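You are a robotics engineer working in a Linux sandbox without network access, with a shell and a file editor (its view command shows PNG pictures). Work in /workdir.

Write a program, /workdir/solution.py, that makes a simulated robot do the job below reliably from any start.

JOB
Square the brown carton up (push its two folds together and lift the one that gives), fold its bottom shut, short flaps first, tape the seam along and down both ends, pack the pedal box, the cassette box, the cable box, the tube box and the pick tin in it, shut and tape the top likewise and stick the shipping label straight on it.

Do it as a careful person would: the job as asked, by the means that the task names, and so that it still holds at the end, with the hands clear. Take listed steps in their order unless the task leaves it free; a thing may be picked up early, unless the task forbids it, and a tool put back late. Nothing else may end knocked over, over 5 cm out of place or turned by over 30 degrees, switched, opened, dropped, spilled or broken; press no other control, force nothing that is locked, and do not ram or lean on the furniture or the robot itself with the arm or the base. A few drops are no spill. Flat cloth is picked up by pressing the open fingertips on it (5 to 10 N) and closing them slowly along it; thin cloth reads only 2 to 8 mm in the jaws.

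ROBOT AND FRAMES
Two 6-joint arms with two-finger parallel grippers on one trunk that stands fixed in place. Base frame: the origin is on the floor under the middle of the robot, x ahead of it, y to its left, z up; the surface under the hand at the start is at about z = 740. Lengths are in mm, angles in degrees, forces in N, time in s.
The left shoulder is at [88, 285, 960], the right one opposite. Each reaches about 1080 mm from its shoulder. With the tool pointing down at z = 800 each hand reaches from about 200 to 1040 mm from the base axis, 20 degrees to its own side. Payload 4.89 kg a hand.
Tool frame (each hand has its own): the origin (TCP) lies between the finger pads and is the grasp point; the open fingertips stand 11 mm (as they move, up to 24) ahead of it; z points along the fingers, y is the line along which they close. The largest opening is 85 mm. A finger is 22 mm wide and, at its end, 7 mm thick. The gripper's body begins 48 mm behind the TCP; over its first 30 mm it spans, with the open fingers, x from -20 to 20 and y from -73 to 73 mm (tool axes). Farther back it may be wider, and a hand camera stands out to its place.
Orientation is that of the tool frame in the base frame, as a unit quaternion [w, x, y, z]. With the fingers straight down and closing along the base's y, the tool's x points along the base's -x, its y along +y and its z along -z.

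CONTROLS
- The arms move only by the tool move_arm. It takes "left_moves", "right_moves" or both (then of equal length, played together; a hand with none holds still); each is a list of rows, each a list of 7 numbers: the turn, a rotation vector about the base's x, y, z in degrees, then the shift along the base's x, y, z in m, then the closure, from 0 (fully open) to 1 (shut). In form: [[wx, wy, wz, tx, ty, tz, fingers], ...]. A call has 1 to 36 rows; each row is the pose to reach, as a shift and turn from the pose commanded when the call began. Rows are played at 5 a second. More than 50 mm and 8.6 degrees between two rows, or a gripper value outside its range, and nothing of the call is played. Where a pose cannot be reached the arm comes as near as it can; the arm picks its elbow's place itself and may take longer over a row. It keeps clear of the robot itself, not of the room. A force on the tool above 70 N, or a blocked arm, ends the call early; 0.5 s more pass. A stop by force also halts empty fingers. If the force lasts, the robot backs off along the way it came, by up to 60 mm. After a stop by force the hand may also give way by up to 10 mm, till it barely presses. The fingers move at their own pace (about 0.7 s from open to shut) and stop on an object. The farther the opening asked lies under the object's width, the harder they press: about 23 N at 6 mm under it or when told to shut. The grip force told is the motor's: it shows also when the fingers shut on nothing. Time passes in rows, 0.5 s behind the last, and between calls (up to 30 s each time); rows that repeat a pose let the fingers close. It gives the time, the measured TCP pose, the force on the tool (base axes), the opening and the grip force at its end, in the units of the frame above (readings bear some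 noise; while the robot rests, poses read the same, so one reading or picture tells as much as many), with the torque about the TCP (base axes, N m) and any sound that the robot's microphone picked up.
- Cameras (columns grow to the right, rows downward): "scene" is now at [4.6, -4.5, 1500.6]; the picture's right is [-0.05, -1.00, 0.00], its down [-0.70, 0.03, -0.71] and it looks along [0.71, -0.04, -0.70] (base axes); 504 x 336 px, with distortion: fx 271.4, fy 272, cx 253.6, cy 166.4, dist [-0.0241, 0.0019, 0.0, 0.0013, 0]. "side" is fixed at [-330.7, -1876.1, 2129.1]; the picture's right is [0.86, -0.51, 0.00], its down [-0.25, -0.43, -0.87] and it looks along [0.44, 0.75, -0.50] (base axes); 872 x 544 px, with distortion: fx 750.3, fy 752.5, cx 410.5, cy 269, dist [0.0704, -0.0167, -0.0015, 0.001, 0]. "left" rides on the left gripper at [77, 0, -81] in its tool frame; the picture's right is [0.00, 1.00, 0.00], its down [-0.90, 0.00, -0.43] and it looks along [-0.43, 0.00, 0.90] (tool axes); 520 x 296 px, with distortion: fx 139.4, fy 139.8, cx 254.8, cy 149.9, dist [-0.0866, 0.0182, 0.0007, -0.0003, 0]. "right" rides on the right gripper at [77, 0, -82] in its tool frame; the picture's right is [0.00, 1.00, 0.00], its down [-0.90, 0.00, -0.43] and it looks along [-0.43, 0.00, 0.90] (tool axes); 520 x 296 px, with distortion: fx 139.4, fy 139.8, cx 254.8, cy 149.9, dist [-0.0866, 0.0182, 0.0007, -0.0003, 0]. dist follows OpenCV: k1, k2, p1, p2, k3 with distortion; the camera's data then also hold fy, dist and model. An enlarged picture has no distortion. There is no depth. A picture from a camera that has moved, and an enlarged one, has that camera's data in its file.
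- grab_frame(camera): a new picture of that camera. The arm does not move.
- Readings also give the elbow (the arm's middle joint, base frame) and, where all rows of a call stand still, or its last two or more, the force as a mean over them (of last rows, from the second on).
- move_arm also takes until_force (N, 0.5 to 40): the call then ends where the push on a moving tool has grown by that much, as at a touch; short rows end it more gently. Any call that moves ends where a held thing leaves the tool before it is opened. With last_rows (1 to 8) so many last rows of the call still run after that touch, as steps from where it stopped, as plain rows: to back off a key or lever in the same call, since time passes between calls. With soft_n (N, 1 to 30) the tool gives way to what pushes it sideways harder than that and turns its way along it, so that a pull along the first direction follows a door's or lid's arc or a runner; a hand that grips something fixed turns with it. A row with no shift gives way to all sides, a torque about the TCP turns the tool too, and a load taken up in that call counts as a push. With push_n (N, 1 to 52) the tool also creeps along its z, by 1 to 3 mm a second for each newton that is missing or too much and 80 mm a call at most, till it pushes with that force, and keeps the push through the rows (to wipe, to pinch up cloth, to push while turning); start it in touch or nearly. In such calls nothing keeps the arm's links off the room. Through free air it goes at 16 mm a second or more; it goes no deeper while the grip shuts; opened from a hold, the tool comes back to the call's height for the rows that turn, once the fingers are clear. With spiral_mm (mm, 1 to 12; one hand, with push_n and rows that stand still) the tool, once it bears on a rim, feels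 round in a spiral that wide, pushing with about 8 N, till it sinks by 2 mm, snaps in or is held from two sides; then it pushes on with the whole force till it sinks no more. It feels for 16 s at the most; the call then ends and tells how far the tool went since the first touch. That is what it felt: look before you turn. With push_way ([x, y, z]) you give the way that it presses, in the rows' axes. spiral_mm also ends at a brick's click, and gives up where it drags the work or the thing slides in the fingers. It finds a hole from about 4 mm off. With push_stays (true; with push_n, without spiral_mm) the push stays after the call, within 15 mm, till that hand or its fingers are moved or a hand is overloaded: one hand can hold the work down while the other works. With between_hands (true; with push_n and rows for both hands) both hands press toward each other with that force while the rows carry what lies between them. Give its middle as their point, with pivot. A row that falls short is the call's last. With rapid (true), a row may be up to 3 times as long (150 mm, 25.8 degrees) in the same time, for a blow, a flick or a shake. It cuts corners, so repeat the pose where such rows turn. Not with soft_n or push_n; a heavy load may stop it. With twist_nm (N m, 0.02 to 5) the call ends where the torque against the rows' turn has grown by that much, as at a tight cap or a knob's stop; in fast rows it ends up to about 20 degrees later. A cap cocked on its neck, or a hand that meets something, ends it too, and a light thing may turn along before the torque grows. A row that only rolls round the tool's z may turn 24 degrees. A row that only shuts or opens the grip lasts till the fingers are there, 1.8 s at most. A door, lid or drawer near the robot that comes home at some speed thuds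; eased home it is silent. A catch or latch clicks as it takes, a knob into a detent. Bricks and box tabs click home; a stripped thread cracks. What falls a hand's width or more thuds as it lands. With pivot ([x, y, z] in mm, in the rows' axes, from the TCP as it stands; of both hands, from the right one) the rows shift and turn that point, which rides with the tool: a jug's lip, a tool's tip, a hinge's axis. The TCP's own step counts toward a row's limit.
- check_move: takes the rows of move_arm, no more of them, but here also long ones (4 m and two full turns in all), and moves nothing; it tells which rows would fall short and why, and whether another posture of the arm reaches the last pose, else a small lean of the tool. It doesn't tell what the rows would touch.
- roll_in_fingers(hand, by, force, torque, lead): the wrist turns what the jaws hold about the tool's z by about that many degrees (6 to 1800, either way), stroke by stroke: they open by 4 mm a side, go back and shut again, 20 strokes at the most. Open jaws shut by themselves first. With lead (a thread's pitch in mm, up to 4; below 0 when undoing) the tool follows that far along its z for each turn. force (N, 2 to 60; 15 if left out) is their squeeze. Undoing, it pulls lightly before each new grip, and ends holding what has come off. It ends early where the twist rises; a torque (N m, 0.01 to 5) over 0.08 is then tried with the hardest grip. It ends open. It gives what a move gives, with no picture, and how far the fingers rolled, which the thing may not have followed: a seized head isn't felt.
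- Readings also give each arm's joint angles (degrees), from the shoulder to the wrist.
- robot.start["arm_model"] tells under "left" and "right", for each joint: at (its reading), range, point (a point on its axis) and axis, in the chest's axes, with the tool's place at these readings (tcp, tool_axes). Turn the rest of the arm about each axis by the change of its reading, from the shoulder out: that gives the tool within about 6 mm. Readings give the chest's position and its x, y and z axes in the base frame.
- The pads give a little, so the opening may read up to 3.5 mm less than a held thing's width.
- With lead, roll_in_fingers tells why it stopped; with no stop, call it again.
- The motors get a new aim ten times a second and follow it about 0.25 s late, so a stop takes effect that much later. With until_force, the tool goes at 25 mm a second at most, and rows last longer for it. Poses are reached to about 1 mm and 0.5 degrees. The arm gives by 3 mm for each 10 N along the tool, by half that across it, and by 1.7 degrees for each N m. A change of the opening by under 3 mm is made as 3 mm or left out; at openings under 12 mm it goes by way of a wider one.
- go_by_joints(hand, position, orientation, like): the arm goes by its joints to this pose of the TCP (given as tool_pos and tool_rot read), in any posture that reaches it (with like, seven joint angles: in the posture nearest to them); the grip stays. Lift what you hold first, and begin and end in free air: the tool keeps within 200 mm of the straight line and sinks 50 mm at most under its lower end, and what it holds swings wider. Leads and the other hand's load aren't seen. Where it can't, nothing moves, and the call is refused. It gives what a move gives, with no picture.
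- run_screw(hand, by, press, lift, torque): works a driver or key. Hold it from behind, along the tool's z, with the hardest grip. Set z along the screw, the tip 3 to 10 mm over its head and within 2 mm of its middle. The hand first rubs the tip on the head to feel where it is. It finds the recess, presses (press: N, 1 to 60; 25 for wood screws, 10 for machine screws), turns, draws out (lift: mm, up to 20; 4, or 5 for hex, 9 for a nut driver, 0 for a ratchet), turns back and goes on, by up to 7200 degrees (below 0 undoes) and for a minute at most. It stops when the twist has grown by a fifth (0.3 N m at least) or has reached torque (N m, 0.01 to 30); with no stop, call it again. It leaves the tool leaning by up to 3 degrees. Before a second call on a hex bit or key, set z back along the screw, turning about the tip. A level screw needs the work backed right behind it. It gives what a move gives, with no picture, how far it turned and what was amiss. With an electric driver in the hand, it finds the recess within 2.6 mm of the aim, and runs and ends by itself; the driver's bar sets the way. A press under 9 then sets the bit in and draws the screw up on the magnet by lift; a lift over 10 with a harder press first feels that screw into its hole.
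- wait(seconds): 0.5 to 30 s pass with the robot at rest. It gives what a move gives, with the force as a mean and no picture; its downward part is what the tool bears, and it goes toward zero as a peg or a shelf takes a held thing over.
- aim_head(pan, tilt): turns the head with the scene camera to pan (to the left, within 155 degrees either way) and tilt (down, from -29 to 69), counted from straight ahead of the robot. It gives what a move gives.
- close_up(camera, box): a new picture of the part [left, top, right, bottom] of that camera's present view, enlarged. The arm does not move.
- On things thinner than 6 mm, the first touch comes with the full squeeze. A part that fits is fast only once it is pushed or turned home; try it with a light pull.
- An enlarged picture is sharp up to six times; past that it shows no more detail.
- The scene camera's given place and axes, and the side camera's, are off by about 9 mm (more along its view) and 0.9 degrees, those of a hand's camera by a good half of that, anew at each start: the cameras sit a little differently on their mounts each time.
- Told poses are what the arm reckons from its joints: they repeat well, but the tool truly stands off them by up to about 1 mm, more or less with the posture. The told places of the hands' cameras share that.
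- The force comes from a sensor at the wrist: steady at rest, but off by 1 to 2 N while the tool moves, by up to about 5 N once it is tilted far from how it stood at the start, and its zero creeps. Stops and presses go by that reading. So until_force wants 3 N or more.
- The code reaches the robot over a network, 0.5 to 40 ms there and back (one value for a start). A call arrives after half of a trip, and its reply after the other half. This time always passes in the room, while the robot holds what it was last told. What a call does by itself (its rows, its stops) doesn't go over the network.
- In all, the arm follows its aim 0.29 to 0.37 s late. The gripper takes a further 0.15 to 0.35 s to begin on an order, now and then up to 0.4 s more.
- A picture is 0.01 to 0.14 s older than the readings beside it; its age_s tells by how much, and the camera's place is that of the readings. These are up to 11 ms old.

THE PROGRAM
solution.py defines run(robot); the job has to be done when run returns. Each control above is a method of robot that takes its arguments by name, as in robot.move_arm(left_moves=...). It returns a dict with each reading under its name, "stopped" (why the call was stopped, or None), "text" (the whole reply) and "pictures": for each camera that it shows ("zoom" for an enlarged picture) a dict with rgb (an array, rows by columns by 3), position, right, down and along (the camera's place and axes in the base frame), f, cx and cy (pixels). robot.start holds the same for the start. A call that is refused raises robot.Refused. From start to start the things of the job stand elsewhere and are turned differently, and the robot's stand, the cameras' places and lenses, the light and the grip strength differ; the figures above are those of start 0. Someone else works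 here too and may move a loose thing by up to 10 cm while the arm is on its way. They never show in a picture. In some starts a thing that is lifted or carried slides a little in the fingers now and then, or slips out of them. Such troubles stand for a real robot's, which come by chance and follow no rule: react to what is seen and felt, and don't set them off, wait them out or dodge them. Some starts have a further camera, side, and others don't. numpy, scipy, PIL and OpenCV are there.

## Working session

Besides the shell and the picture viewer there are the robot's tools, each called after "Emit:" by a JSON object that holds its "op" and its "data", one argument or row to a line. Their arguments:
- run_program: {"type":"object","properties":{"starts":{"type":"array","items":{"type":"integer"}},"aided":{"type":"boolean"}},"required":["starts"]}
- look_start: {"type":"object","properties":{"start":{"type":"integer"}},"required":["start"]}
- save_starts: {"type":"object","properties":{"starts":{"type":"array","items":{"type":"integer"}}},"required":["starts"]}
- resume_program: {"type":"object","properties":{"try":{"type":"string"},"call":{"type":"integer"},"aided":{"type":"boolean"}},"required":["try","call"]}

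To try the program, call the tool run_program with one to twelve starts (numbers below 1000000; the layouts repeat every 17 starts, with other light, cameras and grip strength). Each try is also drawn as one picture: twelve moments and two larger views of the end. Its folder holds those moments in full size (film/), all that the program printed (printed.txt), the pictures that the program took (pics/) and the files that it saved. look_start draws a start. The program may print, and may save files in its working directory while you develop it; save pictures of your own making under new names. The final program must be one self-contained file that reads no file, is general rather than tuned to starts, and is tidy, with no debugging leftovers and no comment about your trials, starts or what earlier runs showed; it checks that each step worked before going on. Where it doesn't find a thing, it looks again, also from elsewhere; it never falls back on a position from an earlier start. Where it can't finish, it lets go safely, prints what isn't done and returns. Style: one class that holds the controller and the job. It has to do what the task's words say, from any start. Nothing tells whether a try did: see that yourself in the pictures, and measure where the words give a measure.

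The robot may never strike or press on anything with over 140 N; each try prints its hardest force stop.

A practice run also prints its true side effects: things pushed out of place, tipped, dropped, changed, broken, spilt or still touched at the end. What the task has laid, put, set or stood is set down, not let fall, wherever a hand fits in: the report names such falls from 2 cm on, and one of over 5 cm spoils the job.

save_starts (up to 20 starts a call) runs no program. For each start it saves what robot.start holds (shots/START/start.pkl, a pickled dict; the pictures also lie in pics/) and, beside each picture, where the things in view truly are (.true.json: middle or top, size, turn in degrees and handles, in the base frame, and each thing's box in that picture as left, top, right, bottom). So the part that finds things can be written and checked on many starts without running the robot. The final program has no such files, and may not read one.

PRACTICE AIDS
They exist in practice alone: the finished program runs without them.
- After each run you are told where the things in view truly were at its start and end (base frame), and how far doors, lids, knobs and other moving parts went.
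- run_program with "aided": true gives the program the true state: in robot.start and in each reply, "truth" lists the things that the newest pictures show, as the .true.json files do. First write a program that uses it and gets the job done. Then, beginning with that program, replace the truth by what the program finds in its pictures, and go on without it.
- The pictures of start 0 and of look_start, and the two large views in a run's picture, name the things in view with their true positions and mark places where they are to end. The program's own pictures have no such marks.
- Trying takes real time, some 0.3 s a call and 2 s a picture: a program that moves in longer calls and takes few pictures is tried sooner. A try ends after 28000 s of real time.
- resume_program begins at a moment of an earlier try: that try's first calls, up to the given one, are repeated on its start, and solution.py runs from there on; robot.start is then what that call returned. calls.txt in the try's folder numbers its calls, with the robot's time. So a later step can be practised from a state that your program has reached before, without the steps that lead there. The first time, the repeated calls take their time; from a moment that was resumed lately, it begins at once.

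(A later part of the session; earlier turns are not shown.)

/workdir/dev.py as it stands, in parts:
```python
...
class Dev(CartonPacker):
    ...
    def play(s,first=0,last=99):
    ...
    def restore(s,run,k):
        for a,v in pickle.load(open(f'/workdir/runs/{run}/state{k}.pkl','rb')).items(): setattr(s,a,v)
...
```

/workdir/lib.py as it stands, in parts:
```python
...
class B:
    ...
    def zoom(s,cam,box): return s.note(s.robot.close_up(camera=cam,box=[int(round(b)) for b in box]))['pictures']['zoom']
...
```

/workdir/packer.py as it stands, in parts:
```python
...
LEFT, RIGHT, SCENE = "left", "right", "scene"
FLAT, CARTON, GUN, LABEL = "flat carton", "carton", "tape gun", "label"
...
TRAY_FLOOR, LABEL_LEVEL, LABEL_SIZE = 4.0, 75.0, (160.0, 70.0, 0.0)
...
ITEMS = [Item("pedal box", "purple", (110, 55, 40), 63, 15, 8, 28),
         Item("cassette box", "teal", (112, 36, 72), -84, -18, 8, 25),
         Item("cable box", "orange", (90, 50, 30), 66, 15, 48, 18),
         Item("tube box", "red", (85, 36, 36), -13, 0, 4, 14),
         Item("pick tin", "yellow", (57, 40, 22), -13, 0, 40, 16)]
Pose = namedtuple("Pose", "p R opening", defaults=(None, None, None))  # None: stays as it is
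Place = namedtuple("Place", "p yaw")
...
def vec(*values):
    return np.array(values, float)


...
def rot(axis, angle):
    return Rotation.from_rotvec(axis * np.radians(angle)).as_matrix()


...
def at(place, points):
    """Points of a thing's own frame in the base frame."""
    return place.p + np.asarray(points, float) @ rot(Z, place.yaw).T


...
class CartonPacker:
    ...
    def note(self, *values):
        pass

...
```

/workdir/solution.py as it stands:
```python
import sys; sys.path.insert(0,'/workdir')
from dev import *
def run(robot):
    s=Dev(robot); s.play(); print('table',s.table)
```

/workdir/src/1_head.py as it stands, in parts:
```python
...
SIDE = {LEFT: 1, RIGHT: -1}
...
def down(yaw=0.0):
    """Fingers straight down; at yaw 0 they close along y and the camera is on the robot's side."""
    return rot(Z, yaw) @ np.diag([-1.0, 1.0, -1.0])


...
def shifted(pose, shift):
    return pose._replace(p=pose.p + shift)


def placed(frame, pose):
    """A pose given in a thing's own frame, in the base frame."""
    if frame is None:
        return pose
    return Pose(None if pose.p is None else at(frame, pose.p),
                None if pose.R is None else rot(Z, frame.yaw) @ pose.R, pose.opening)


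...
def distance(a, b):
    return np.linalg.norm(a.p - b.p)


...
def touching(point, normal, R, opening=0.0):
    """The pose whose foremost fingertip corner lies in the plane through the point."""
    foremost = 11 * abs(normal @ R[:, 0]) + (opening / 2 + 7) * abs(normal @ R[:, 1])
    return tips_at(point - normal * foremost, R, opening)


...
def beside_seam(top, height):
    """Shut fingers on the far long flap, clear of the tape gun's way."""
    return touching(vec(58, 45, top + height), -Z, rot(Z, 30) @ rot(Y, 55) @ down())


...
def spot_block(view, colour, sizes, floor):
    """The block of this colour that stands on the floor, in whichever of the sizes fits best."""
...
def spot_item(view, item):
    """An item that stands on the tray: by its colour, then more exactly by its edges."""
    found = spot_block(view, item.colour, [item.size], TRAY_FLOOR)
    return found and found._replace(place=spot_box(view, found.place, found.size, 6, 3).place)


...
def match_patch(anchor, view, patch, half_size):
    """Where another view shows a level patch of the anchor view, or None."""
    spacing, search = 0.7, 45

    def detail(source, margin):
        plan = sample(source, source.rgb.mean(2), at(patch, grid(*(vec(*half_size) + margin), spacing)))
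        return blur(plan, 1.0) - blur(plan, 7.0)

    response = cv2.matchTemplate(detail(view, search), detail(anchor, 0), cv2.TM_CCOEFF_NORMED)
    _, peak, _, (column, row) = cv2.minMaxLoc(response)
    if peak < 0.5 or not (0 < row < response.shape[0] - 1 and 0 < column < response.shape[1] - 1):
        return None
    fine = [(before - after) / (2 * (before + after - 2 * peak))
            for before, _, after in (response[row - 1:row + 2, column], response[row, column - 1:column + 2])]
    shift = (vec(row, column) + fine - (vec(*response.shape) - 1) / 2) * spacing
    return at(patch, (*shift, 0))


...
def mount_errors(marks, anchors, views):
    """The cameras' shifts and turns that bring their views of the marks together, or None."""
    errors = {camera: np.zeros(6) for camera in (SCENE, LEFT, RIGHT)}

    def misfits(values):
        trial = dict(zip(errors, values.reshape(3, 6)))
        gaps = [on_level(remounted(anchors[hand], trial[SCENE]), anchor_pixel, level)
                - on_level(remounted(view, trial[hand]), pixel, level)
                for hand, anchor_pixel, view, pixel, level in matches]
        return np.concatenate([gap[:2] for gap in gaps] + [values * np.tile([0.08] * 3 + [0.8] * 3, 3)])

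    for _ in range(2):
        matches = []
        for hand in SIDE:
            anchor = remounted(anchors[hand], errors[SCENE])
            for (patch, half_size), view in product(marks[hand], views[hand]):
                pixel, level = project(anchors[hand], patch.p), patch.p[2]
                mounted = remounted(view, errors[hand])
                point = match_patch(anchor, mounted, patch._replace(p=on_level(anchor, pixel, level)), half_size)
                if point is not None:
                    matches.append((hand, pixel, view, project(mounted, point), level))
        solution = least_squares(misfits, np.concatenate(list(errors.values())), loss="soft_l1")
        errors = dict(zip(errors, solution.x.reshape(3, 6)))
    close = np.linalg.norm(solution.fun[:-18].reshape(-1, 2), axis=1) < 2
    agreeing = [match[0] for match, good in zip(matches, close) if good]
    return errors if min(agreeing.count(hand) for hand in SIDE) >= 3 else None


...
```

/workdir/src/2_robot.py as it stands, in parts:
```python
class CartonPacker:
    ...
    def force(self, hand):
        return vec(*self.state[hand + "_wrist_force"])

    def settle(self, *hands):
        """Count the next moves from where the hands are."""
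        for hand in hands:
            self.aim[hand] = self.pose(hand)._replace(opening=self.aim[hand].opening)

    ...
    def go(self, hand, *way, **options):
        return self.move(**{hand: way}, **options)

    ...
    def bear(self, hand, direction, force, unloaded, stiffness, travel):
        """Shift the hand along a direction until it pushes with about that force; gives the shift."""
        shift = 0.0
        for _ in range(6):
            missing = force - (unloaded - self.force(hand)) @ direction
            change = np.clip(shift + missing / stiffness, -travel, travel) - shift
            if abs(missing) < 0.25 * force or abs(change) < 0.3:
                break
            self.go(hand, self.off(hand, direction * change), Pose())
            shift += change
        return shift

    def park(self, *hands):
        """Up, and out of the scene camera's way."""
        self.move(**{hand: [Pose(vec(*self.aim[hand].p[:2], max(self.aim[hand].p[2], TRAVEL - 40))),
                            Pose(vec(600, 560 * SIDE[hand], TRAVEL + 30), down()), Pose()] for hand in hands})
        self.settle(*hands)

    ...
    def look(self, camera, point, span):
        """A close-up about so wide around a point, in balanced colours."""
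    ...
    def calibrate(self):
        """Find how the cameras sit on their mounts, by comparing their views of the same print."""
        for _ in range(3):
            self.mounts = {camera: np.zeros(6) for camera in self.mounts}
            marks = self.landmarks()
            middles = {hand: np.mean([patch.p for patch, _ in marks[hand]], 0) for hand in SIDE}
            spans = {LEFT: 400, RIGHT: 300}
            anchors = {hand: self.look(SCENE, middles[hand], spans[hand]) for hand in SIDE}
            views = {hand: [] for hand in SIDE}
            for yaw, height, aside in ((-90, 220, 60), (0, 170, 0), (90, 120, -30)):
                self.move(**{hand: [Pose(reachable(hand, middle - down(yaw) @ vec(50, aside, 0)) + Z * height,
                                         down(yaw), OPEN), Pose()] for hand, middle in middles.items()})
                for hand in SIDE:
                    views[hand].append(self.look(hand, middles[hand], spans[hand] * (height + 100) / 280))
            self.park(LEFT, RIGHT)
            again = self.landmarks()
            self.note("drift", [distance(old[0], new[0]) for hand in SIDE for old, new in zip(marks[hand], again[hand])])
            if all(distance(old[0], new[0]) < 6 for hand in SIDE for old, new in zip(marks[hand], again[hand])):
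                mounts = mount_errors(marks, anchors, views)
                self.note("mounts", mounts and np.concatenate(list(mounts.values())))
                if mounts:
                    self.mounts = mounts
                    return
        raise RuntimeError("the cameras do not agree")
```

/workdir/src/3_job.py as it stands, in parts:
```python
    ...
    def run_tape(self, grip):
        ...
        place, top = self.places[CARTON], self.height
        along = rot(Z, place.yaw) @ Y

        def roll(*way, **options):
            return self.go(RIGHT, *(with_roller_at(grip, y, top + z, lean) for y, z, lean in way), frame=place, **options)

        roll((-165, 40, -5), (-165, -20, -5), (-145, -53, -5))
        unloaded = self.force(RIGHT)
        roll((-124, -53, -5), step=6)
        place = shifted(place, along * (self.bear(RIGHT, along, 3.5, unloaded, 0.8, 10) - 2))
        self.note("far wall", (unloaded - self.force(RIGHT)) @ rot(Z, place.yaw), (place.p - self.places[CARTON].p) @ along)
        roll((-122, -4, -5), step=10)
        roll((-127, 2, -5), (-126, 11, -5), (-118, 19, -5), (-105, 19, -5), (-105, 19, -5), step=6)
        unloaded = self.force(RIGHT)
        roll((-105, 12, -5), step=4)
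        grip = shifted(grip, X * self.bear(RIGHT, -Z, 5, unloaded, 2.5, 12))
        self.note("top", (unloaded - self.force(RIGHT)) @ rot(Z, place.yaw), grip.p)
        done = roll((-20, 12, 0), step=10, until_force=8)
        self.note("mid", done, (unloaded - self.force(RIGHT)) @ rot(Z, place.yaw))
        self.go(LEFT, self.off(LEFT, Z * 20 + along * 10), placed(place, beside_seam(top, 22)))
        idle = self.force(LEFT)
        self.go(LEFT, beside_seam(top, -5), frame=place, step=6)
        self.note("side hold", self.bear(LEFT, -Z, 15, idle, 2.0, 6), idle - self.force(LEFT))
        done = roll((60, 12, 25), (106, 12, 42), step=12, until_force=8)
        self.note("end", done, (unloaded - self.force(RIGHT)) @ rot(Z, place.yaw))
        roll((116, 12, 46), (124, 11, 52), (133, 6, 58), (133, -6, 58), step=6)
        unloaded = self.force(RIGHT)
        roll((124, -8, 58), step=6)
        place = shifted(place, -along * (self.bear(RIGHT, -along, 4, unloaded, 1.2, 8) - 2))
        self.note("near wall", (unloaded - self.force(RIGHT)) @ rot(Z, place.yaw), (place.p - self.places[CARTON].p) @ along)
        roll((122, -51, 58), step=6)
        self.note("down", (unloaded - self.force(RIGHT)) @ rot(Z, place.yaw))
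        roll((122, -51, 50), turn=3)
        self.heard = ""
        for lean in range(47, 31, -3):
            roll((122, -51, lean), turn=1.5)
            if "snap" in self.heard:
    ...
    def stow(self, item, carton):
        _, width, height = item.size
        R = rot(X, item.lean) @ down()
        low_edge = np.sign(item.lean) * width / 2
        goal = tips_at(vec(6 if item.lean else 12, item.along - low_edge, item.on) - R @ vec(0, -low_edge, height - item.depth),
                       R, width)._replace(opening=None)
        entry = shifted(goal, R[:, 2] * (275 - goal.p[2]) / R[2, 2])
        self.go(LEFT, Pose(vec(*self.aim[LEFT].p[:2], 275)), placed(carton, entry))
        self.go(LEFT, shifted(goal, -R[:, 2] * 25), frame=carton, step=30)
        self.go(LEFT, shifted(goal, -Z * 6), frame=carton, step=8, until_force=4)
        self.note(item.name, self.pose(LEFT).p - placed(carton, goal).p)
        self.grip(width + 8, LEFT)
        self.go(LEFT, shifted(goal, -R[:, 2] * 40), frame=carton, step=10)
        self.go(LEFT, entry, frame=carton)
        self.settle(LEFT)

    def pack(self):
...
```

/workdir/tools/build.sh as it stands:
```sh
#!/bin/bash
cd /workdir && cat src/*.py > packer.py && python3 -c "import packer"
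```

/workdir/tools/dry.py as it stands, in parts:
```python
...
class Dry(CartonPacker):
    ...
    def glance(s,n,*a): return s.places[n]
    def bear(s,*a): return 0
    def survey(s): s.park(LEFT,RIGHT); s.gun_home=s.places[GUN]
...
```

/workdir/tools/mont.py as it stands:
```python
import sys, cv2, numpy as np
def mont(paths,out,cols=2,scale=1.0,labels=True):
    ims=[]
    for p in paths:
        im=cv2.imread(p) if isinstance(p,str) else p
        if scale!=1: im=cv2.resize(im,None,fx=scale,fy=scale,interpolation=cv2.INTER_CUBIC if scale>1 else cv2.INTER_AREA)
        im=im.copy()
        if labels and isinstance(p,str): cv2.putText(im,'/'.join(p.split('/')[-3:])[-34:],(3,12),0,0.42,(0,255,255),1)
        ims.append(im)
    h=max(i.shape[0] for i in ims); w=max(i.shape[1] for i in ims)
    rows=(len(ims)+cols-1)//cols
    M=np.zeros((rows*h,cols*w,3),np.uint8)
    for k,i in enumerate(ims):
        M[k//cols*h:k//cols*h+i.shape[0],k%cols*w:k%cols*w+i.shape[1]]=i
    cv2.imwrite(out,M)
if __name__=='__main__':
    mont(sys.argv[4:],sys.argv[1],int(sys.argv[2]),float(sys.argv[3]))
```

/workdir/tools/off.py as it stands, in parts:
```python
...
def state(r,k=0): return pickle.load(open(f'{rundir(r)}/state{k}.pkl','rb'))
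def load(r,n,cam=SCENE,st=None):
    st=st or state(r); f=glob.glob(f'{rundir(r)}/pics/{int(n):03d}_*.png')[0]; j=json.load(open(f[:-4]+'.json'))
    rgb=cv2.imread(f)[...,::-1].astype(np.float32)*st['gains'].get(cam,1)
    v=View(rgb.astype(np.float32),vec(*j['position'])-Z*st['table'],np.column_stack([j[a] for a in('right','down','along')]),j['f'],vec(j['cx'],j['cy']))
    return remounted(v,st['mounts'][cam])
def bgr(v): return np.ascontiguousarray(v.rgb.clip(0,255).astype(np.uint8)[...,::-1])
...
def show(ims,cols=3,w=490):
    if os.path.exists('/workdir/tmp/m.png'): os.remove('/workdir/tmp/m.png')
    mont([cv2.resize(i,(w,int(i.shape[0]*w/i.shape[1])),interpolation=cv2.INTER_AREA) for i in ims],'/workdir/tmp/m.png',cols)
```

View /workdir/tmp/m.png

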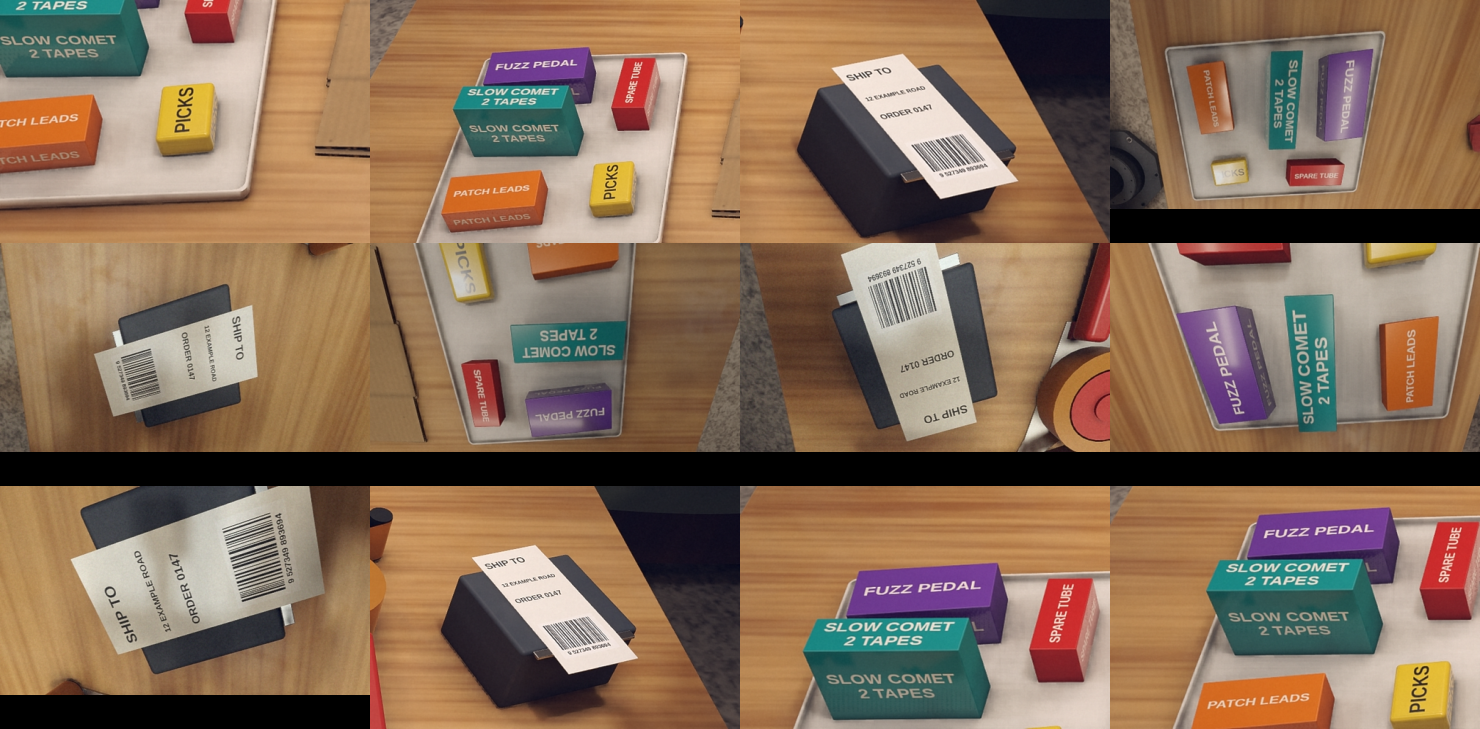

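```bash
cd /workdir && cat > /tmp/cal.py <<'EOF'
import sys; sys.path.insert(0,'/workdir/tools')
from off import *
st=state('050'); good=st['mounts']; st=dict(st,table=740.,mounts={c:np.zeros(6) for c in good})
L=lambda n,c=SCENE: load('051',n,c,st)
anchors={LEFT:L(17),RIGHT:L(18)}
views={LEFT:[L(n,LEFT) for n in (22,27,33)],RIGHT:[L(n,RIGHT) for n in (24,29,35)]}
label=spot_block(anchors[RIGHT],'white',[LABEL_SIZE],LABEL_LEVEL).place
marks={LEFT:[(shifted(spot_item(anchors[LEFT],it).place,Z*it.size[2]/2),vec(*it.size[:2])/2-3) for it in ITEMS],RIGHT:[(Place(at(label,(x,0,0)),label.yaw),vec(30,40)) for x in (-35,35)]}
EOF
cat >> /tmp/cal.py <<'EOF'
if __name__=='__main__':
    print(good)
    om=cv2.minMaxLoc
    def spy(r):
        x=om(r); print(f'{x[1]:.2f}',end=' '); return x
    cv2.minMaxLoc=spy
    ol=packer.least_squares
    def ls(*a,**k):
        r=ol(*a,**k); print('\n',r.x,np.linalg.norm(r.fun[:-18].reshape(-1,2),axis=1)); return r
    packer.least_squares=ls
    print(mount_errors(marks,anchors,views))
EOF
python3 /tmp/cal.py
```

```text
{'scene': array([25.7, -1. , 22.5, -0.5, -0.1, -0.7]), 'left': array([-13.7, -31.8,  14.3,  -7. ,   1.6,  -0.2]), 'right': array([-3.7,  1.5, -0.4, -0.4,  0.2, -0.7])}
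0.59 0.55 0.54 0.70 0.70 0.65 0.57 0.32 0.68 0.77 0.79 0.52 0.30 0.29 0.26 0.80 0.74 0.72 0.90 0.88 0.81 
 [ 0.4  5.9 16.9 -0.1  1.  -0.5 -0.4  2.5 -1.   0.1 -0.5  0.6 -2.8  5.1 -4.9  0.1 -0.3 -0.1] [ 0.4  0.1  0.9  0.3  0.5  0.5  0.4  0.2  0.3  0.5 36.3  0.2  0.1  0.1  0.1  0.3  0.1]
0.84 0.83 0.90 0.93 0.96 0.96 0.72 1.00 0.89 0.81 0.86 1.00 0.31 0.34 1.00 0.88 0.83 0.83 0.97 0.95 0.95 
 [  9.9 -13.2  17.8  -1.2   0.6  -0.5  -4.9  -5.8   5.8  -1.4   0.2   1.   -4.9   2.4   0.   -0.2   0.5  -0.6] [ 1.1  2.2  1.   2.2  0.6  1.5  1.9 50.9  3.5  0.8  4.4 42.9 28.9  0.5  0.2  0.2  0.2  0.4  0.3]
{'scene': array([  9.9, -13.2,  17.8,  -1.2,   0.6,  -0.5]), 'left': array([-4.9, -5.8,  5.8, -1.4,  0.2,  1. ]), 'right': array([-4.9,  2.4,  0. , -0.2,  0.5, -0.6])}
```

```bash
cd /workdir && python3 - <<'EOF'
p='src/1_head.py'; s=open(p).read()
s=s.replace("""    response = cv2.matchTemplate(detail(view, search), detail(anchor, 0), cv2.TM_CCOEFF_NORMED)
""","""    plan, pattern = detail(view, search), detail(anchor, 0)
    energy, strength = cv2.matchTemplate(plan ** 2, np.ones_like(pattern), cv2.TM_CCORR), np.sum(pattern ** 2)
    response = cv2.matchTemplate(plan, pattern, cv2.TM_CCORR) / np.sqrt((energy + 0.02 * strength) * strength)
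""")
s=s.replace("""        return np.concatenate([gap[:2] for gap in gaps] + [values * np.tile([0.08] * 3 + [0.8] * 3, 3)])

    for _ in range(2):
""","""        return np.concatenate([gap[:2] for gap in gaps] + [values * trust])

    for loss in ("soft_l1", "cauchy", "cauchy"):
""")
s=s.replace("""    errors = {camera: np.zeros(6) for camera in (SCENE, LEFT, RIGHT)}

    def misfits""","""    errors = {camera: np.zeros(6) for camera in (SCENE, LEFT, RIGHT)}
    trust = np.outer((1, 1.6, 1.6), (0.06, 0.06, 0.025, 0.6, 0.6, 0.6)).ravel()

    def misfits""")
s=s.replace("""loss="soft_l1")""","""loss=loss)""")
open(p,'w').write(s)
EOF
tools/build.sh; time python3 /tmp/cal.py | tail -n +2; ls runs/047_start18/pics | grep png | tr '\n' ' '; grep -n "cal" runs/047_start18/solution.py | head
```

```text
0.57 0.54 0.53 0.69 0.69 0.65 0.57 0.32 0.66 0.76 0.79 0.51 0.30 0.28 0.24 0.79 0.72 0.71 0.88 0.86 0.80 
 [-0.2  6.7 17.  -0.   1.1 -0.5 -0.5  2.4 -1.1  0.1 -0.5  0.6 -2.8  5.1 -5.2  0.  -0.3 -0.1] [ 0.3  0.2  0.9  0.3  0.6  0.5  0.4  0.2  0.3  0.5 36.3  0.2  0.1  0.1  0.1  0.4  0.2]
0.82 0.81 0.90 0.91 0.95 0.95 0.72 0.32 0.88 0.80 0.86 0.54 0.31 0.33 0.23 0.86 0.81 0.81 0.95 0.93 0.94 
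 [ 9.9  7.2 16.1 -0.   0.6 -0.5 -1.1  3.  -1.6  0.1 -0.3  0.3 -3.3  4.3 -3.4 -0.  -0.1 -0.1] [ 0.1  0.2  0.1  0.   0.1  0.1  0.2  0.1  0.1  0.1 37.2  0.1  0.1  0.1  0.   0.2  0.1]
0.85 0.84 0.90 0.95 0.96 0.96 0.74 0.32 0.89 0.82 0.87 0.54 0.30 0.32 0.23 0.87 0.81 0.82 0.96 0.95 0.94 
 [ 9.5  6.9 16.2 -0.   0.6 -0.5 -1.1  3.  -1.6  0.1 -0.3  0.3 -3.3  4.4 -3.5 -0.  -0.1 -0.1] [ 0.1  0.1  0.1  0.   0.1  0.1  0.2  0.1  0.1  0.  37.4  0.1  0.1  0.1  0.   0.2  0.1]
{'scene': array([ 9.5,  6.9, 16.2, -0. ,  0.6, -0.5]), 'left': array([-1.1,  3. , -1.6,  0.1, -0.3,  0.3]), 'right': array([-3.3,  4.4, -3.5, -0. , -0.1, -0.1])}
000_left.png 000_right.png 000_scene.png 000_side.png 003_scene.png 004_zoom.png 005_zoom.png 006_zoom.png 007_zoom.png 008_zoom.png 010_zoom.png 011_zoom.png 013_zoom.png 014_zoom.png 017_zoom.png 018_zoom.png 020_zoom.png 021_zoom.png 023_zoom.png 024_zoom.png 
real	0m3.793s
user	0m3.020s
sys	0m0.293s
```

```bash
cd /workdir && python3 - <<'EOF'
p='src/1_head.py'; s=open(p).read()
s=s.replace("""reshape(-1, 2), axis=1) < 2
""","""reshape(-1, 2), axis=1) < 0.8
""")
s=s.replace("""if min(agreeing.count(hand) for hand in SIDE) >= 3 else None""","""if agreeing.count(LEFT) >= 5 and agreeing.count(RIGHT) >= 3 else None""")
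open(p,'w').write(s)
p='src/2_robot.py'; s=open(p).read()
s=s.replace("""            self.note("drift", [distance(old[0], new[0]) for hand in SIDE for old, new in zip(marks[hand], again[hand])])
""","")
open(p,'w').write(s)
EOF
tools/build.sh
```

```text
(no output)
```

Emit:
{"op": "run_program", "data": {
  "starts": [0]
}}

```text
start 0: the program ran to its end; ended at 392 s after 251 calls; force stops 0; side effects: none; picture: runs/052_start0/film.png
truly, at the start (base frame, mm): pedal box middle [830.0, 388.0, 764.0], turned -84.0 degrees; brown carton inside top [718.0, 59.0, 818.0], turned -93.0 degrees; cassette box middle [740.0, 383.0, 780.0], turned -89.0 degrees; cable box middle [645.0, 387.0, 759.0], turned -83.0 degrees; tube box middle [807.0, 275.0, 762.0], turned 1.0 degrees; pick tin middle [667.0, 273.0, 755.0], turned 7.0 degrees; shipping label middle [735.0, -451.0, 815.0], turned -74.0 degrees; brown carton right bottom flap middle [670.0, -124.0, 744.0], turned to -0.0 degrees (shut 90.0, open 0.0); brown carton back bottom flap middle [667.0, -89.0, 751.0], turned to 0.0 degrees (shut 90.0, open 0.0); red tape gun middle [756.0, -267.0, 769.0], turned -5.0 degrees; brown carton back wall middle [756.0, -93.0, 751.0], turned to 178.0 degrees (shut 90.0, open 0.0); white order tray middle [738.0, 343.0, 746.0], turned -87.0 degrees; brown carton back top flap middle [845.0, -97.0, 751.0], turned to 0.0 degrees (shut 90.0, open 0.0); brown carton front bottom flap middle [674.0, 61.0, 742.0], turned to 0.0 degrees (shut 90.0, open 0.0); label feeder middle [738.0, -451.0, 777.0], turned -74.0 degrees; brown carton left bottom flap middle [680.0, 96.0, 748.0], turned to 0.0 degrees (shut 90.0, open 0.0)
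truly, at the end (base frame, mm): brown carton middle [758.0, 42.0, 792.0], turned -42.0 degrees; pedal box middle [668.0, 30.0, 767.0], turned 48.0 degrees; brown carton inside top [706.0, -15.0, 748.0], turned -42.0 degrees; cassette box middle [778.0, -66.0, 783.0], turned 48.0 degrees; cable box middle [669.0, 32.0, 802.0], turned 47.0 degrees; tube box middle [807.0, 275.0, 762.0], turned 1.0 degrees; pick tin middle [667.0, 273.0, 755.0], turned 7.0 degrees; shipping label middle [735.0, -451.0, 815.0], turned -74.0 degrees; brown carton front top flap middle [758.0, 42.0, 881.0], turned to 0.2 degrees (shut 90.0, open 0.0); brown carton right top flap middle [791.0, -92.0, 878.0], turned to -0.0 degrees (shut 90.0, open 0.0); brown carton back top flap middle [645.0, -91.0, 875.0], turned to -33.5 degrees (shut 90.0, open 0.0); brown carton left top flap middle [626.0, 59.0, 878.0], turned to 0.0 degrees (shut 90.0, open 0.0); brown carton back wall middle [659.0, -76.0, 793.0], turned to 92.5 degrees (shut 90.0, open 0.0); brown carton right wall middle [791.0, -92.0, 793.0], turned to 87.5 degrees (shut 90.0, open 0.0); brown carton left wall middle [626.0, 58.0, 793.0], turned to 87.5 degrees (shut 90.0, open 0.0); brown carton right bottom flap middle [762.0, -68.0, 746.0], turned to 89.7 degrees (shut 90.0, open 0.0)
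truly, parts that move: brown carton right bottom flap turns from 90 (shut) to 0 (open) degrees: -0 at the start, -0 to 100.9 on the way, 89.7 at the end; brown carton back bottom flap turns from 90 (shut) to 0 (open) degrees: 0 at the start, -1 to 90.3 on the way, 89.8 at the end; brown carton back wall turns from 90 (shut) to 0 (open) degrees: 178 at the start, 88.8 to 178 on the way, 92.5 at the end; brown carton back top flap turns from 90 (shut) to 0 (open) degrees: 0 at the start, -38.5 to 1.4 on the way, -33.5 at the end; brown carton front bottom flap turns from 90 (shut) to 0 (open) degrees: 0 at the start, -1.5 to 90.3 on the way, 89.8 at the end; brown carton left bottom flap turns from 90 (shut) to 0 (open) degrees: 0 at the start, 0 to 98.9 on the way, 89.7 at the end; brown carton left wall turns from 90 (shut) to 0 (open) degrees: 2 at the start, 2 to 91.3 on the way, 87.5 at the end; brown carton left top flap turns from 90 (shut) to 0 (open) degrees: 0 at the start, 0 to 0 on the way, 0 at the end
-13,49.9) 0.66
[96] t=105 see carton (706,-9,51.2) 0.66
[100] t=117 short flaps
[102] t=125 long1
[103] t=129 B presses
[104] t=134 long2
[108] t=143 held [ 0.6 -1.7 -7.2]
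[109] t=144 held 3.9 [  1.6  -1.1 -13.2]
[110] t=144 see carton (699,-8,52.4) 0.69
[110] t=144 DONE 2 fold the bottom shut real 180
[117] t=153 gun gripped
[119] t=156 gun lifted
[121] t=162 far wall [0.5 4.  0.2] -2.0
[127] t=171 top [-0.2 -0.  -4.8] [46.6  0.   2. ]
[128] t=176 mid True [ 0.1  1.  -7.1]
[130] t=182 side hold 0.00 [  1.1   0.1 -11.5]
[131] t=193 end True [-0.4 -1.4 -3.7]
[135] t=200 near wall [ 0.  -3.6 -0.3] -4.9
[136] t=202 down [ 0.4 -3.3 -0.7]
[140] heard: snap
[140] t=206 cut 41 [-0.3 -3.2 -0.7]
[149] t=231 see carton (702,-6,53.2) 0.72
[150] t=231 tape ([13. 15. 40.] [-2. -2. -1.])
[150] t=231 DONE 3 tape the bottom real 307
[151] t=231 see carton (702,-6,53.2) 0.71
[153] t=238 see carton (699,-5,53.1) 0.54
[180] t=282 see carton (706,-13,48.4) 0.87
[180] t=282 DONE 4 turn the carton upright real 359
[181] t=282 see carton (706,-13,48.2) 0.89
[183] t=287 see carton (705,-13,48.3) 0.87
[199] t=318 see carton (706,-13,48.0) 0.95
[202] t=327 pedal box [ 1.2 -0.9 -0.9]
[206] t=333 MISS cassette box
[207] t=333 MISS cassette box
[208] t=333 MISS cassette box
[209] t=333 MISS cassette box
[210] t=333 MISS cassette box
[223] t=350 see carton (711,-15,47.4) 0.92
[226] t=359 cassette box [ 0.2  0.8 -0.8]
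[237] t=376 see carton (711,-15,47.5) 0.92
[240] t=385 cable box [ 2.4 -2.   4.3]
[244] t=390 MISS tube box
[246] t=390 MISS tube box (854,72,-16.5) 0.65
[248] t=390 MISS tube box (862,71,-13.7) 0.64
[251] SHORT ['left hand out of reach, approached as far as the arm can: row 2 (row 2: joint 3 at its end (1 is at the shoulder); short by 6.0 mm and 0.0 degrees)']
^^
  File "/workdir/packer.py", line 1198, in hover
    self.go(LEFT, Pose(vec(*self.aim[LEFT].p[:2], TRAVEL - 20)),
    ~~~~~~~^^^^^^^^^^^^^^^^^^^^^^^^^^^^^^^^^^^^^^^^^^^^^^^^^^^^^
            over(place, 0)._replace(p=vec(*place.p[:2], TRAVEL - 20)), over(place, item.depth + 60), Pose())
            ^^^^^^^^^^^^^^^^^^^^^^^^^^^^^^^^^^^^^^^^^^^^^^^^^^^^^^^^^^^^^^^^^^^^^^^^^^^^^^^^^^^^^^^^^^^^^^^^
  File "/workdir/packer.py", line 623, in go
    return self.move(**{hand: way}, **options)
           ~~~~~~~~~^^^^^^^^^^^^^^^^^^^^^^^^^^
  File "/workdir/packer.py", line 619, in move
    raise RuntimeError(stopped or f"the {short[0]} arm does not reach")
RuntimeError: the left arm does not reach

table 739.5832192447006
```

View /workdir/runs/052_start0/film.png

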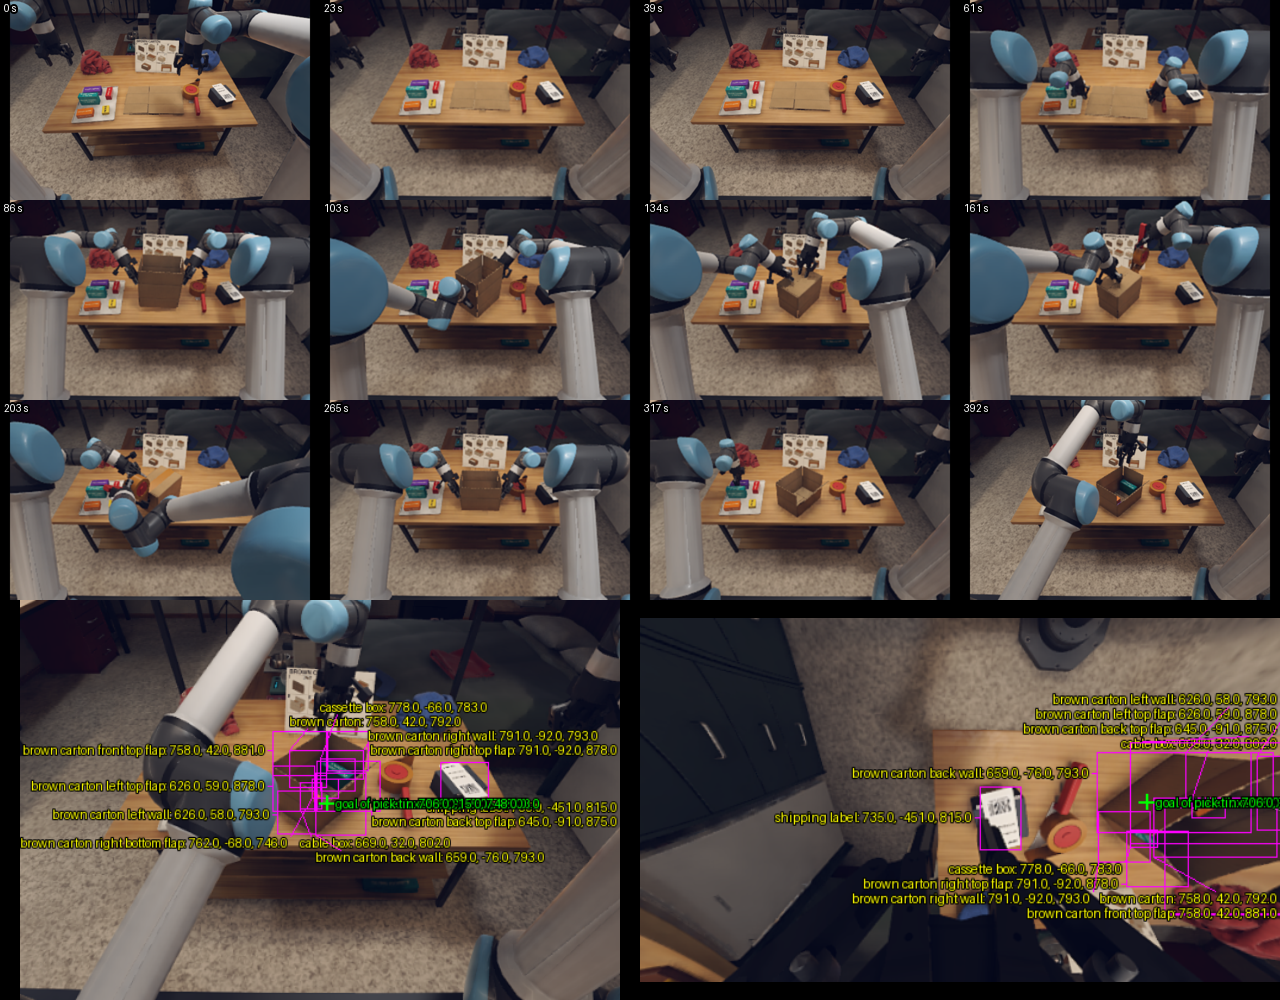

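```bash
cd /workdir && head -6 runs/052_start0/printed.txt | cut -c1-200; python3 - <<'EOF'
import sys; sys.path.insert(0,'/workdir/tools')
from off import *
fs=sorted(glob.glob('runs/052_start0/pics/*zoom.png'))
print([f[-12:-9] for f in fs[-32:]])
EOF
grep close_up runs/052_start0/calls.txt | tail -32 | cut -d' ' -f1 | tr '\n' ' '
```

```text
[40] t=20 mounts [ 8.4  7.  16.4 -0.   0.6 -0.5 -1.   2.5 -1.4  0.1 -0.3  0.3 -3.   4.4 -3.6 -0.  -0.1 -0.1]
[53] t=38 DONE 0 look the table over real 56
[78] t=81 square [4.8 0.  0. ] 1.88 0.90 8.9
[93] t=104 DONE 1 square the carton up real 137
[94] t=104 see carton (709,-13,49.9) 0.66
[96] t=105 see carton (706,-9,51.2) 0.66
['131', '132', '135', '177', '178', '179', '182', '212', '213', '215', '225', '227', '233', '240', '241', '242', '243', '244', '249', '251', '253', '258', '266', '268', '274', '281', '282', '283', '284', '285', '286', '287']
110 111 114 149 150 151 153 180 181 183 192 194 199 206 207 208 209 210 214 216 218 223 230 232 237 244 245 246 247 248 249 250 
```

```bash
cd /workdir && python3 - <<'EOF'
import sys; sys.path.insert(0,'/workdir/tools')
from off import *
show([bgr(load('052',n)) for n in (131,178,182,274,281,287)],3)
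EOF
```

```text
(no output)
```

View /workdir/tmp/m.png

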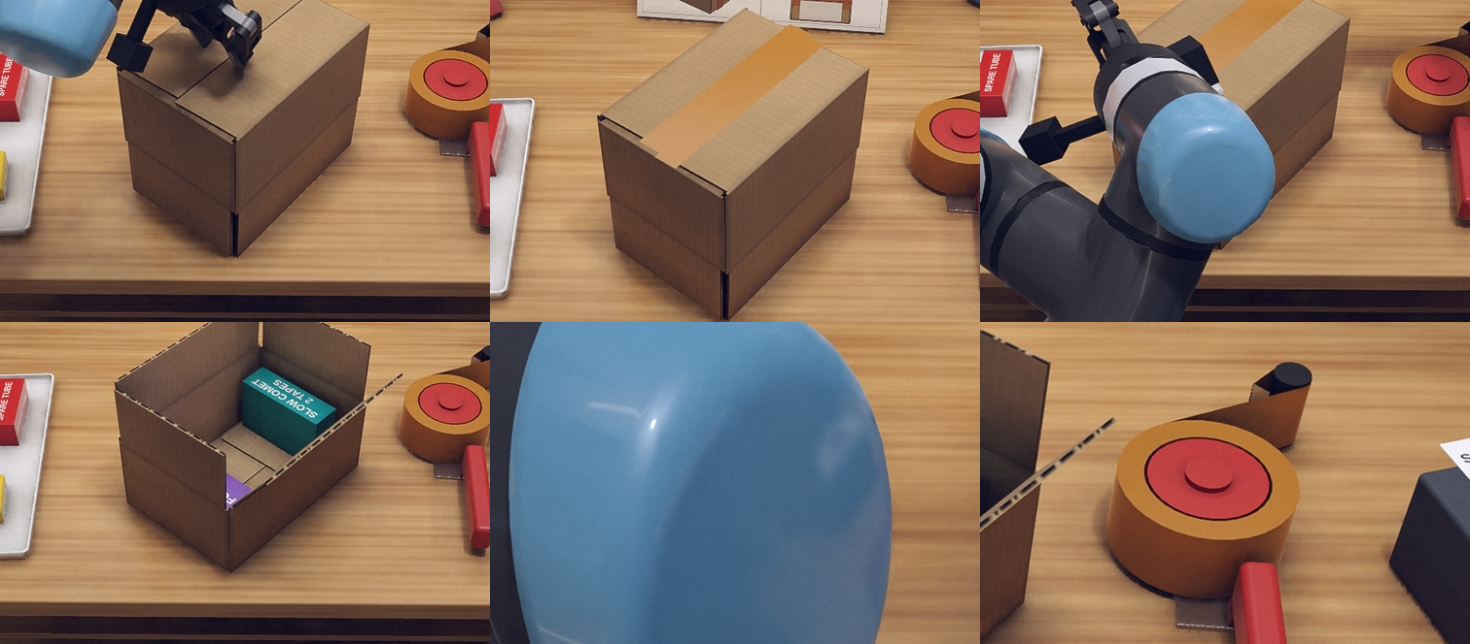

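```bash
cd /workdir && ls runs/037_start0/pics | tail -6 | tr '\n' ' '; ls runs/038_start0/pics | tail -6| tr '\n' ' '; python3 - <<'EOF'
import sys; sys.path.insert(0,'/workdir/tools')
from off import *
a=bgr(load('052',178))[100:300,90:290].astype(np.float32)
b=bgr(load('052',215))[120:300,100:300].astype(np.float32)
c=cv2.imread(sorted(glob.glob('runs/037_start0/pics/*zoom.png'))[-1]).astype(np.float32)
show([np.clip(x*2,0,255).astype(np.uint8) for x in (a,b)]+[np.clip(c*2,0,255).astype(np.uint8)],3)
EOF
```

```text
082_zoom.json 082_zoom.png 083_zoom.json 083_zoom.png 120_zoom.json 120_zoom.png 169_zoom.json 169_zoom.png 
```

View /workdir/tmp/m.png

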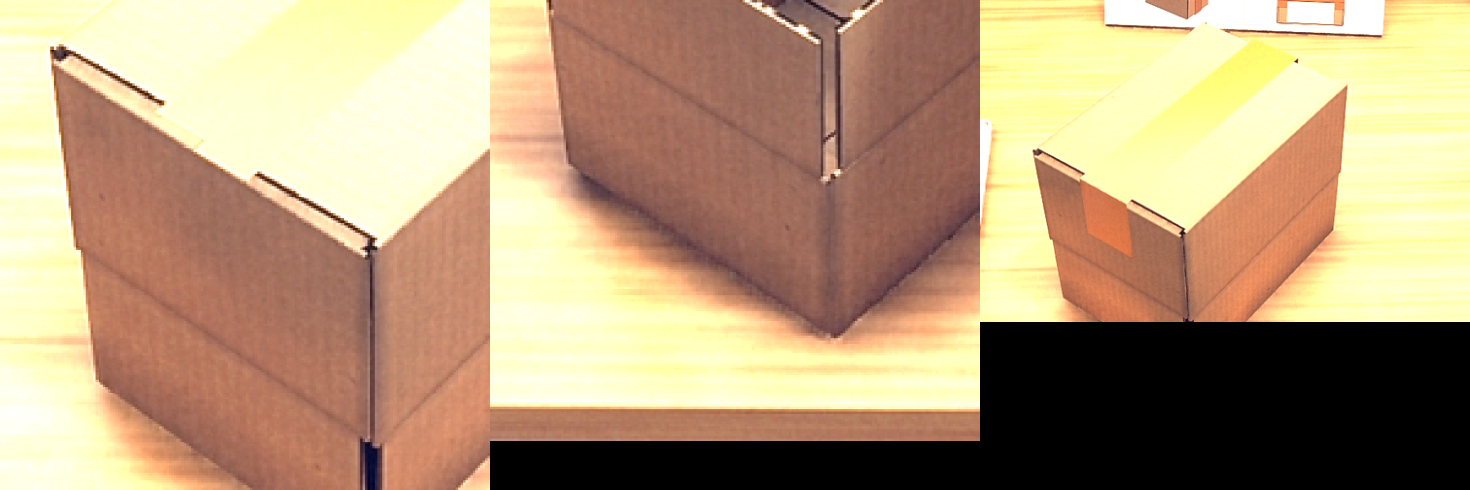

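```bash
cd /workdir && python3 - <<'EOF'
p='src/2_robot.py'; s=open(p).read()
s=s.replace("if abs(missing) < 0.25 * force or abs(change) < 0.3:","if abs(missing) < 0.15 * force or abs(change) < 0.3:")
open(p,'w').write(s)
p='src/3_job.py'; s=open(p).read()
s=s.replace("self.bear(RIGHT, along, 3.5, unloaded, 0.8, 10)","self.bear(RIGHT, along, 6, unloaded, 0.8, 12)")
s=s.replace("self.bear(RIGHT, -Z, 5, unloaded, 2.5, 12)","self.bear(RIGHT, -Z, 6, unloaded, 2.0, 12)")
s=s.replace("self.bear(RIGHT, -along, 4, unloaded, 1.2, 8)","self.bear(RIGHT, -along, 6, unloaded, 1.0, 14)")
s=s.replace("""        self.go(LEFT, entry, frame=carton)
        self.settle(LEFT)
""","""        self.go(LEFT, entry, frame=carton)
        self.park(LEFT)
""")
open(p,'w').write(s)
EOF
tools/build.sh; cat > solution.py <<'EOF'
import sys; sys.path.insert(0,'/workdir')
from dev import *
def run(robot):
    s=Dev(robot); s.restore('052_start0',2); s.play(3,3)
    c=s.places[CARTON]; top=s.height
    s.go(RIGHT,placed(c,Pose(vec(0,-250,top+20),rot(X,35)@down(-90))),Pose())
    v=s.look(RIGHT,at(c,(0,-114,top-20)),300)
    print({k:(t.get('now'),t['centre']) for k,t in s.T.items() if 'wall' in k})
EOF
```

```text
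(no output)
```

Emit:
{"op": "resume_program", "data": {
  "try": "052_start0",
  "call": 110,
  "aided": true
}}

```text
start 0: the program crashed; ended at 245 s after 50 calls; force stops 0; side effects: none; picture: runs/053_start0/film.png
truly, at the start (base frame, mm): pedal box middle [830.0, 388.0, 764.0], turned -84.0 degrees; brown carton inside top [718.0, 59.0, 818.0], turned -93.0 degrees; cassette box middle [740.0, 383.0, 780.0], turned -89.0 degrees; cable box middle [645.0, 387.0, 759.0], turned -83.0 degrees; tube box middle [807.0, 275.0, 762.0], turned 1.0 degrees; pick tin middle [667.0, 273.0, 755.0], turned 7.0 degrees; shipping label middle [735.0, -451.0, 815.0], turned -74.0 degrees; brown carton right bottom flap middle [670.0, -124.0, 744.0], turned to -0.0 degrees (shut 90.0, open 0.0); brown carton back bottom flap middle [667.0, -89.0, 751.0], turned to 0.0 degrees (shut 90.0, open 0.0); red tape gun middle [756.0, -267.0, 769.0], turned -5.0 degrees; brown carton back wall middle [756.0, -93.0, 751.0], turned to 178.0 degrees (shut 90.0, open 0.0); white order tray middle [738.0, 343.0, 746.0], turned -87.0 degrees; brown carton back top flap middle [845.0, -97.0, 751.0], turned to 0.0 degrees (shut 90.0, open 0.0); brown carton front bottom flap middle [674.0, 61.0, 742.0], turned to 0.0 degrees (shut 90.0, open 0.0); label feeder middle [738.0, -451.0, 777.0], turned -74.0 degrees; brown carton left bottom flap middle [680.0, 96.0, 748.0], turned to 0.0 degrees (shut 90.0, open 0.0)
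truly, at the end (base frame, mm): brown carton middle [674.0, -77.0, 866.0], turned -32.0 degrees; pedal box middle [830.0, 388.0, 764.0], turned -84.0 degrees; brown carton inside top [714.0, -12.0, 911.0], turned -32.0 degrees; cassette box middle [740.0, 383.0, 780.0], turned -89.0 degrees; cable box middle [645.0, 387.0, 759.0], turned -83.0 degrees; tube box middle [807.0, 275.0, 762.0], turned 1.0 degrees; pick tin middle [667.0, 273.0, 755.0], turned 7.0 degrees; shipping label middle [735.0, -451.0, 815.0], turned -74.0 degrees; red tape gun middle [756.0, -266.0, 769.0], turned -5.0 degrees; brown carton right wall middle [812.0, -72.0, 866.0], turned to 87.4 degrees (shut 90.0, open 0.0); brown carton right bottom flap middle [780.0, -51.0, 913.0], turned to 89.9 degrees (shut 90.0, open 0.0); brown carton front bottom flap middle [694.0, -45.0, 917.0], turned to 90.2 degrees (shut 90.0, open 0.0); brown carton right top flap middle [812.0, -72.0, 782.0], turned to -0.0 degrees (shut 90.0, open 0.0); label feeder middle [738.0, -451.0, 777.0], turned -74.0 degrees; brown carton back bottom flap middle [739.0, 18.0, 917.0], turned to 90.2 degrees (shut 90.0, open 0.0); brown carton front top flap middle [674.0, -77.0, 778.0], turned to 1.0 degrees (shut 90.0, open 0.0)
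truly, parts that move: brown carton right bottom flap turns from 90 (shut) to 0 (open) degrees: -0 at the start, -0 to 100.9 on the way, 89.9 at the end; brown carton back bottom flap turns from 90 (shut) to 0 (open) degrees: 0 at the start, -1 to 90.3 on the way, 90.2 at the end; brown carton back wall turns from 90 (shut) to 0 (open) degrees: 178 at the start, 88.8 to 178 on the way, 92.6 at the end; brown carton back top flap turns from 90 (shut) to 0 (open) degrees: 0 at the start, -0.9 to 1.2 on the way, 0.1 at the end; brown carton front bottom flap turns from 90 (shut) to 0 (open) degrees: 0 at the start, -1.5 to 90.3 on the way, 90.2 at the end; brown carton left bottom flap turns from 90 (shut) to 0 (open) degrees: 0 at the start, 0 to 98.9 on the way, 89.9 at the end; brown carton left wall turns from 90 (shut) to 0 (open) degrees: 2 at the start, 2 to 91.3 on the way, 87.4 at the end; brown carton left top flap turns from 90 (shut) to 0 (open) degrees: 0 at the start, 0 to 0 on the way, 0 at the end
[7] t=153 gun gripped
[9] t=156 gun lifted
[12] t=164 far wall [0.1 5.3 0.1] 0.83
[21] t=176 top [-0.   0.9 -7.9] [47.9  0.   2. ]
[22] t=180 mid True [-0.   1.  -6.4]
[25] t=188 side hold 1.75 [  3.3  -2.4 -17.2]
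[26] t=190 end False [-0.3 -1.6 -5.2]
[34] t=209 near wall [-0.5 -3.5  0.4] -11.2
[35] t=211 down [-0.3 -3.2 -0.8]
[39] heard: snap
[39] t=216 cut 41 [ 0.2 -3.7  0.2]
[48] t=242 see carton (714,-10,59.1) 0.74
[49] t=242 tape ([14. 17. 44.] [0. 0. 2.])
[49] t=242 DONE 3 tape the bottom real 141
[50] SHORT ['right hand out of reach, approached as far as the arm can: row 10 (row 10: joint 3 at its end (1 is at the shoulder); short by 31.0 mm and 3.0 degrees)']
Traceback (most recent call last):
  File "solution.py", line 6, in run
    s.go(RIGHT,placed(c,Pose(vec(0,-250,top+20),rot(X,35)@down(-90))),Pose())
    ~~~~^^^^^^^^^^^^^^^^^^^^^^^^^^^^^^^^^^^^^^^^^^^^^^^^^^^^^^^^^^^^^^^^^^^^^
  File "/workdir/packer.py", line 623, in go
    return self.move(**{hand: way}, **options)
           ~~~~~~~~~^^^^^^^^^^^^^^^^^^^^^^^^^^
  File "/workdir/packer.py", line 619, in move
    raise RuntimeError(stopped or f"the {short[0]} arm does not reach")
RuntimeError: the right arm does not reach
```

```bash
cd /workdir && python3 - <<'EOF'
p='src/1_head.py'; s=open(p).read()
s=s.replace('''    """Shut fingers on the far long flap, clear of the tape gun's way."""
    return touching(vec(58, 45, top + height), -Z, rot(Z, 30) @ rot(Y, 55) @ down())''','''    """Spread fingers on the far long flap, clear of the tape gun's way."""
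    return touching(vec(57, 45, top + height), -Z, rot(Z, 20) @ rot(Y, 55) @ down(), 65)''')
open(p,'w').write(s)
p='src/3_job.py'; s=open(p).read()
s=s.replace("done = roll((60, 12, 25), (106, 12, 42), step=12, until_force=8)","done = roll((60, 12, 25), (106, 12, 42), step=12)")
s=s.replace("""        roll((-124, -53, -5), step=6)
""","""        self.experiment(roll, unloaded, along)
        roll((-124, -53, -5), step=6)
""")
open(p,'w').write(s)
EOF
tools/build.sh; sed -i 's/^    def bear(s,\*a): return 0/    def bear(s,*a): return 0\n    def experiment(s,*a): pass/' tools/dry.py; python3 tools/dry.py "[(0,),(9,)]"; cat > solution.py <<'EOF'
import sys; sys.path.insert(0,'/workdir')
from dev import *
class D(Dev):
    def experiment(s,roll,unloaded,along):
        roll((-135,-90,-5))
        z=-90
        for y in (-129,-128,-127,-126,-125,-124,-123):
            roll((y,z,-5),step=3); s.heard=''; z+=5; roll((y,z,-5),step=3); print(y,z,round((unloaded-s.force(RIGHT))@along,1),s.heard)
def run(robot):
    s=D(robot); s.restore('052_start0',2); s.play(3,3)
    c=s.places[CARTON]; top=s.height
    s.look('side',at(c,(0,-114,top-20)),400) if s.mounts.update(side=np.zeros(6)) is None else 0
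EOF
```

```text
0 flat [759. -18.] -3 -> [700.   0.] -5 route 2 11 folds [42. 73.] [78. 73.] work [705. -15.] [204.] 92 br -6 t 520 
     run_tape/roll armgap 50
9 flat [773.  99.] -7 -> [700.  80.] 0 route 2 21 folds [101.  76.] [126.  76.] work [690.  15.] [176.] 66 br 0 t 486 
     run_tape/roll armgap 26; tape/run_tape armgap 46
```

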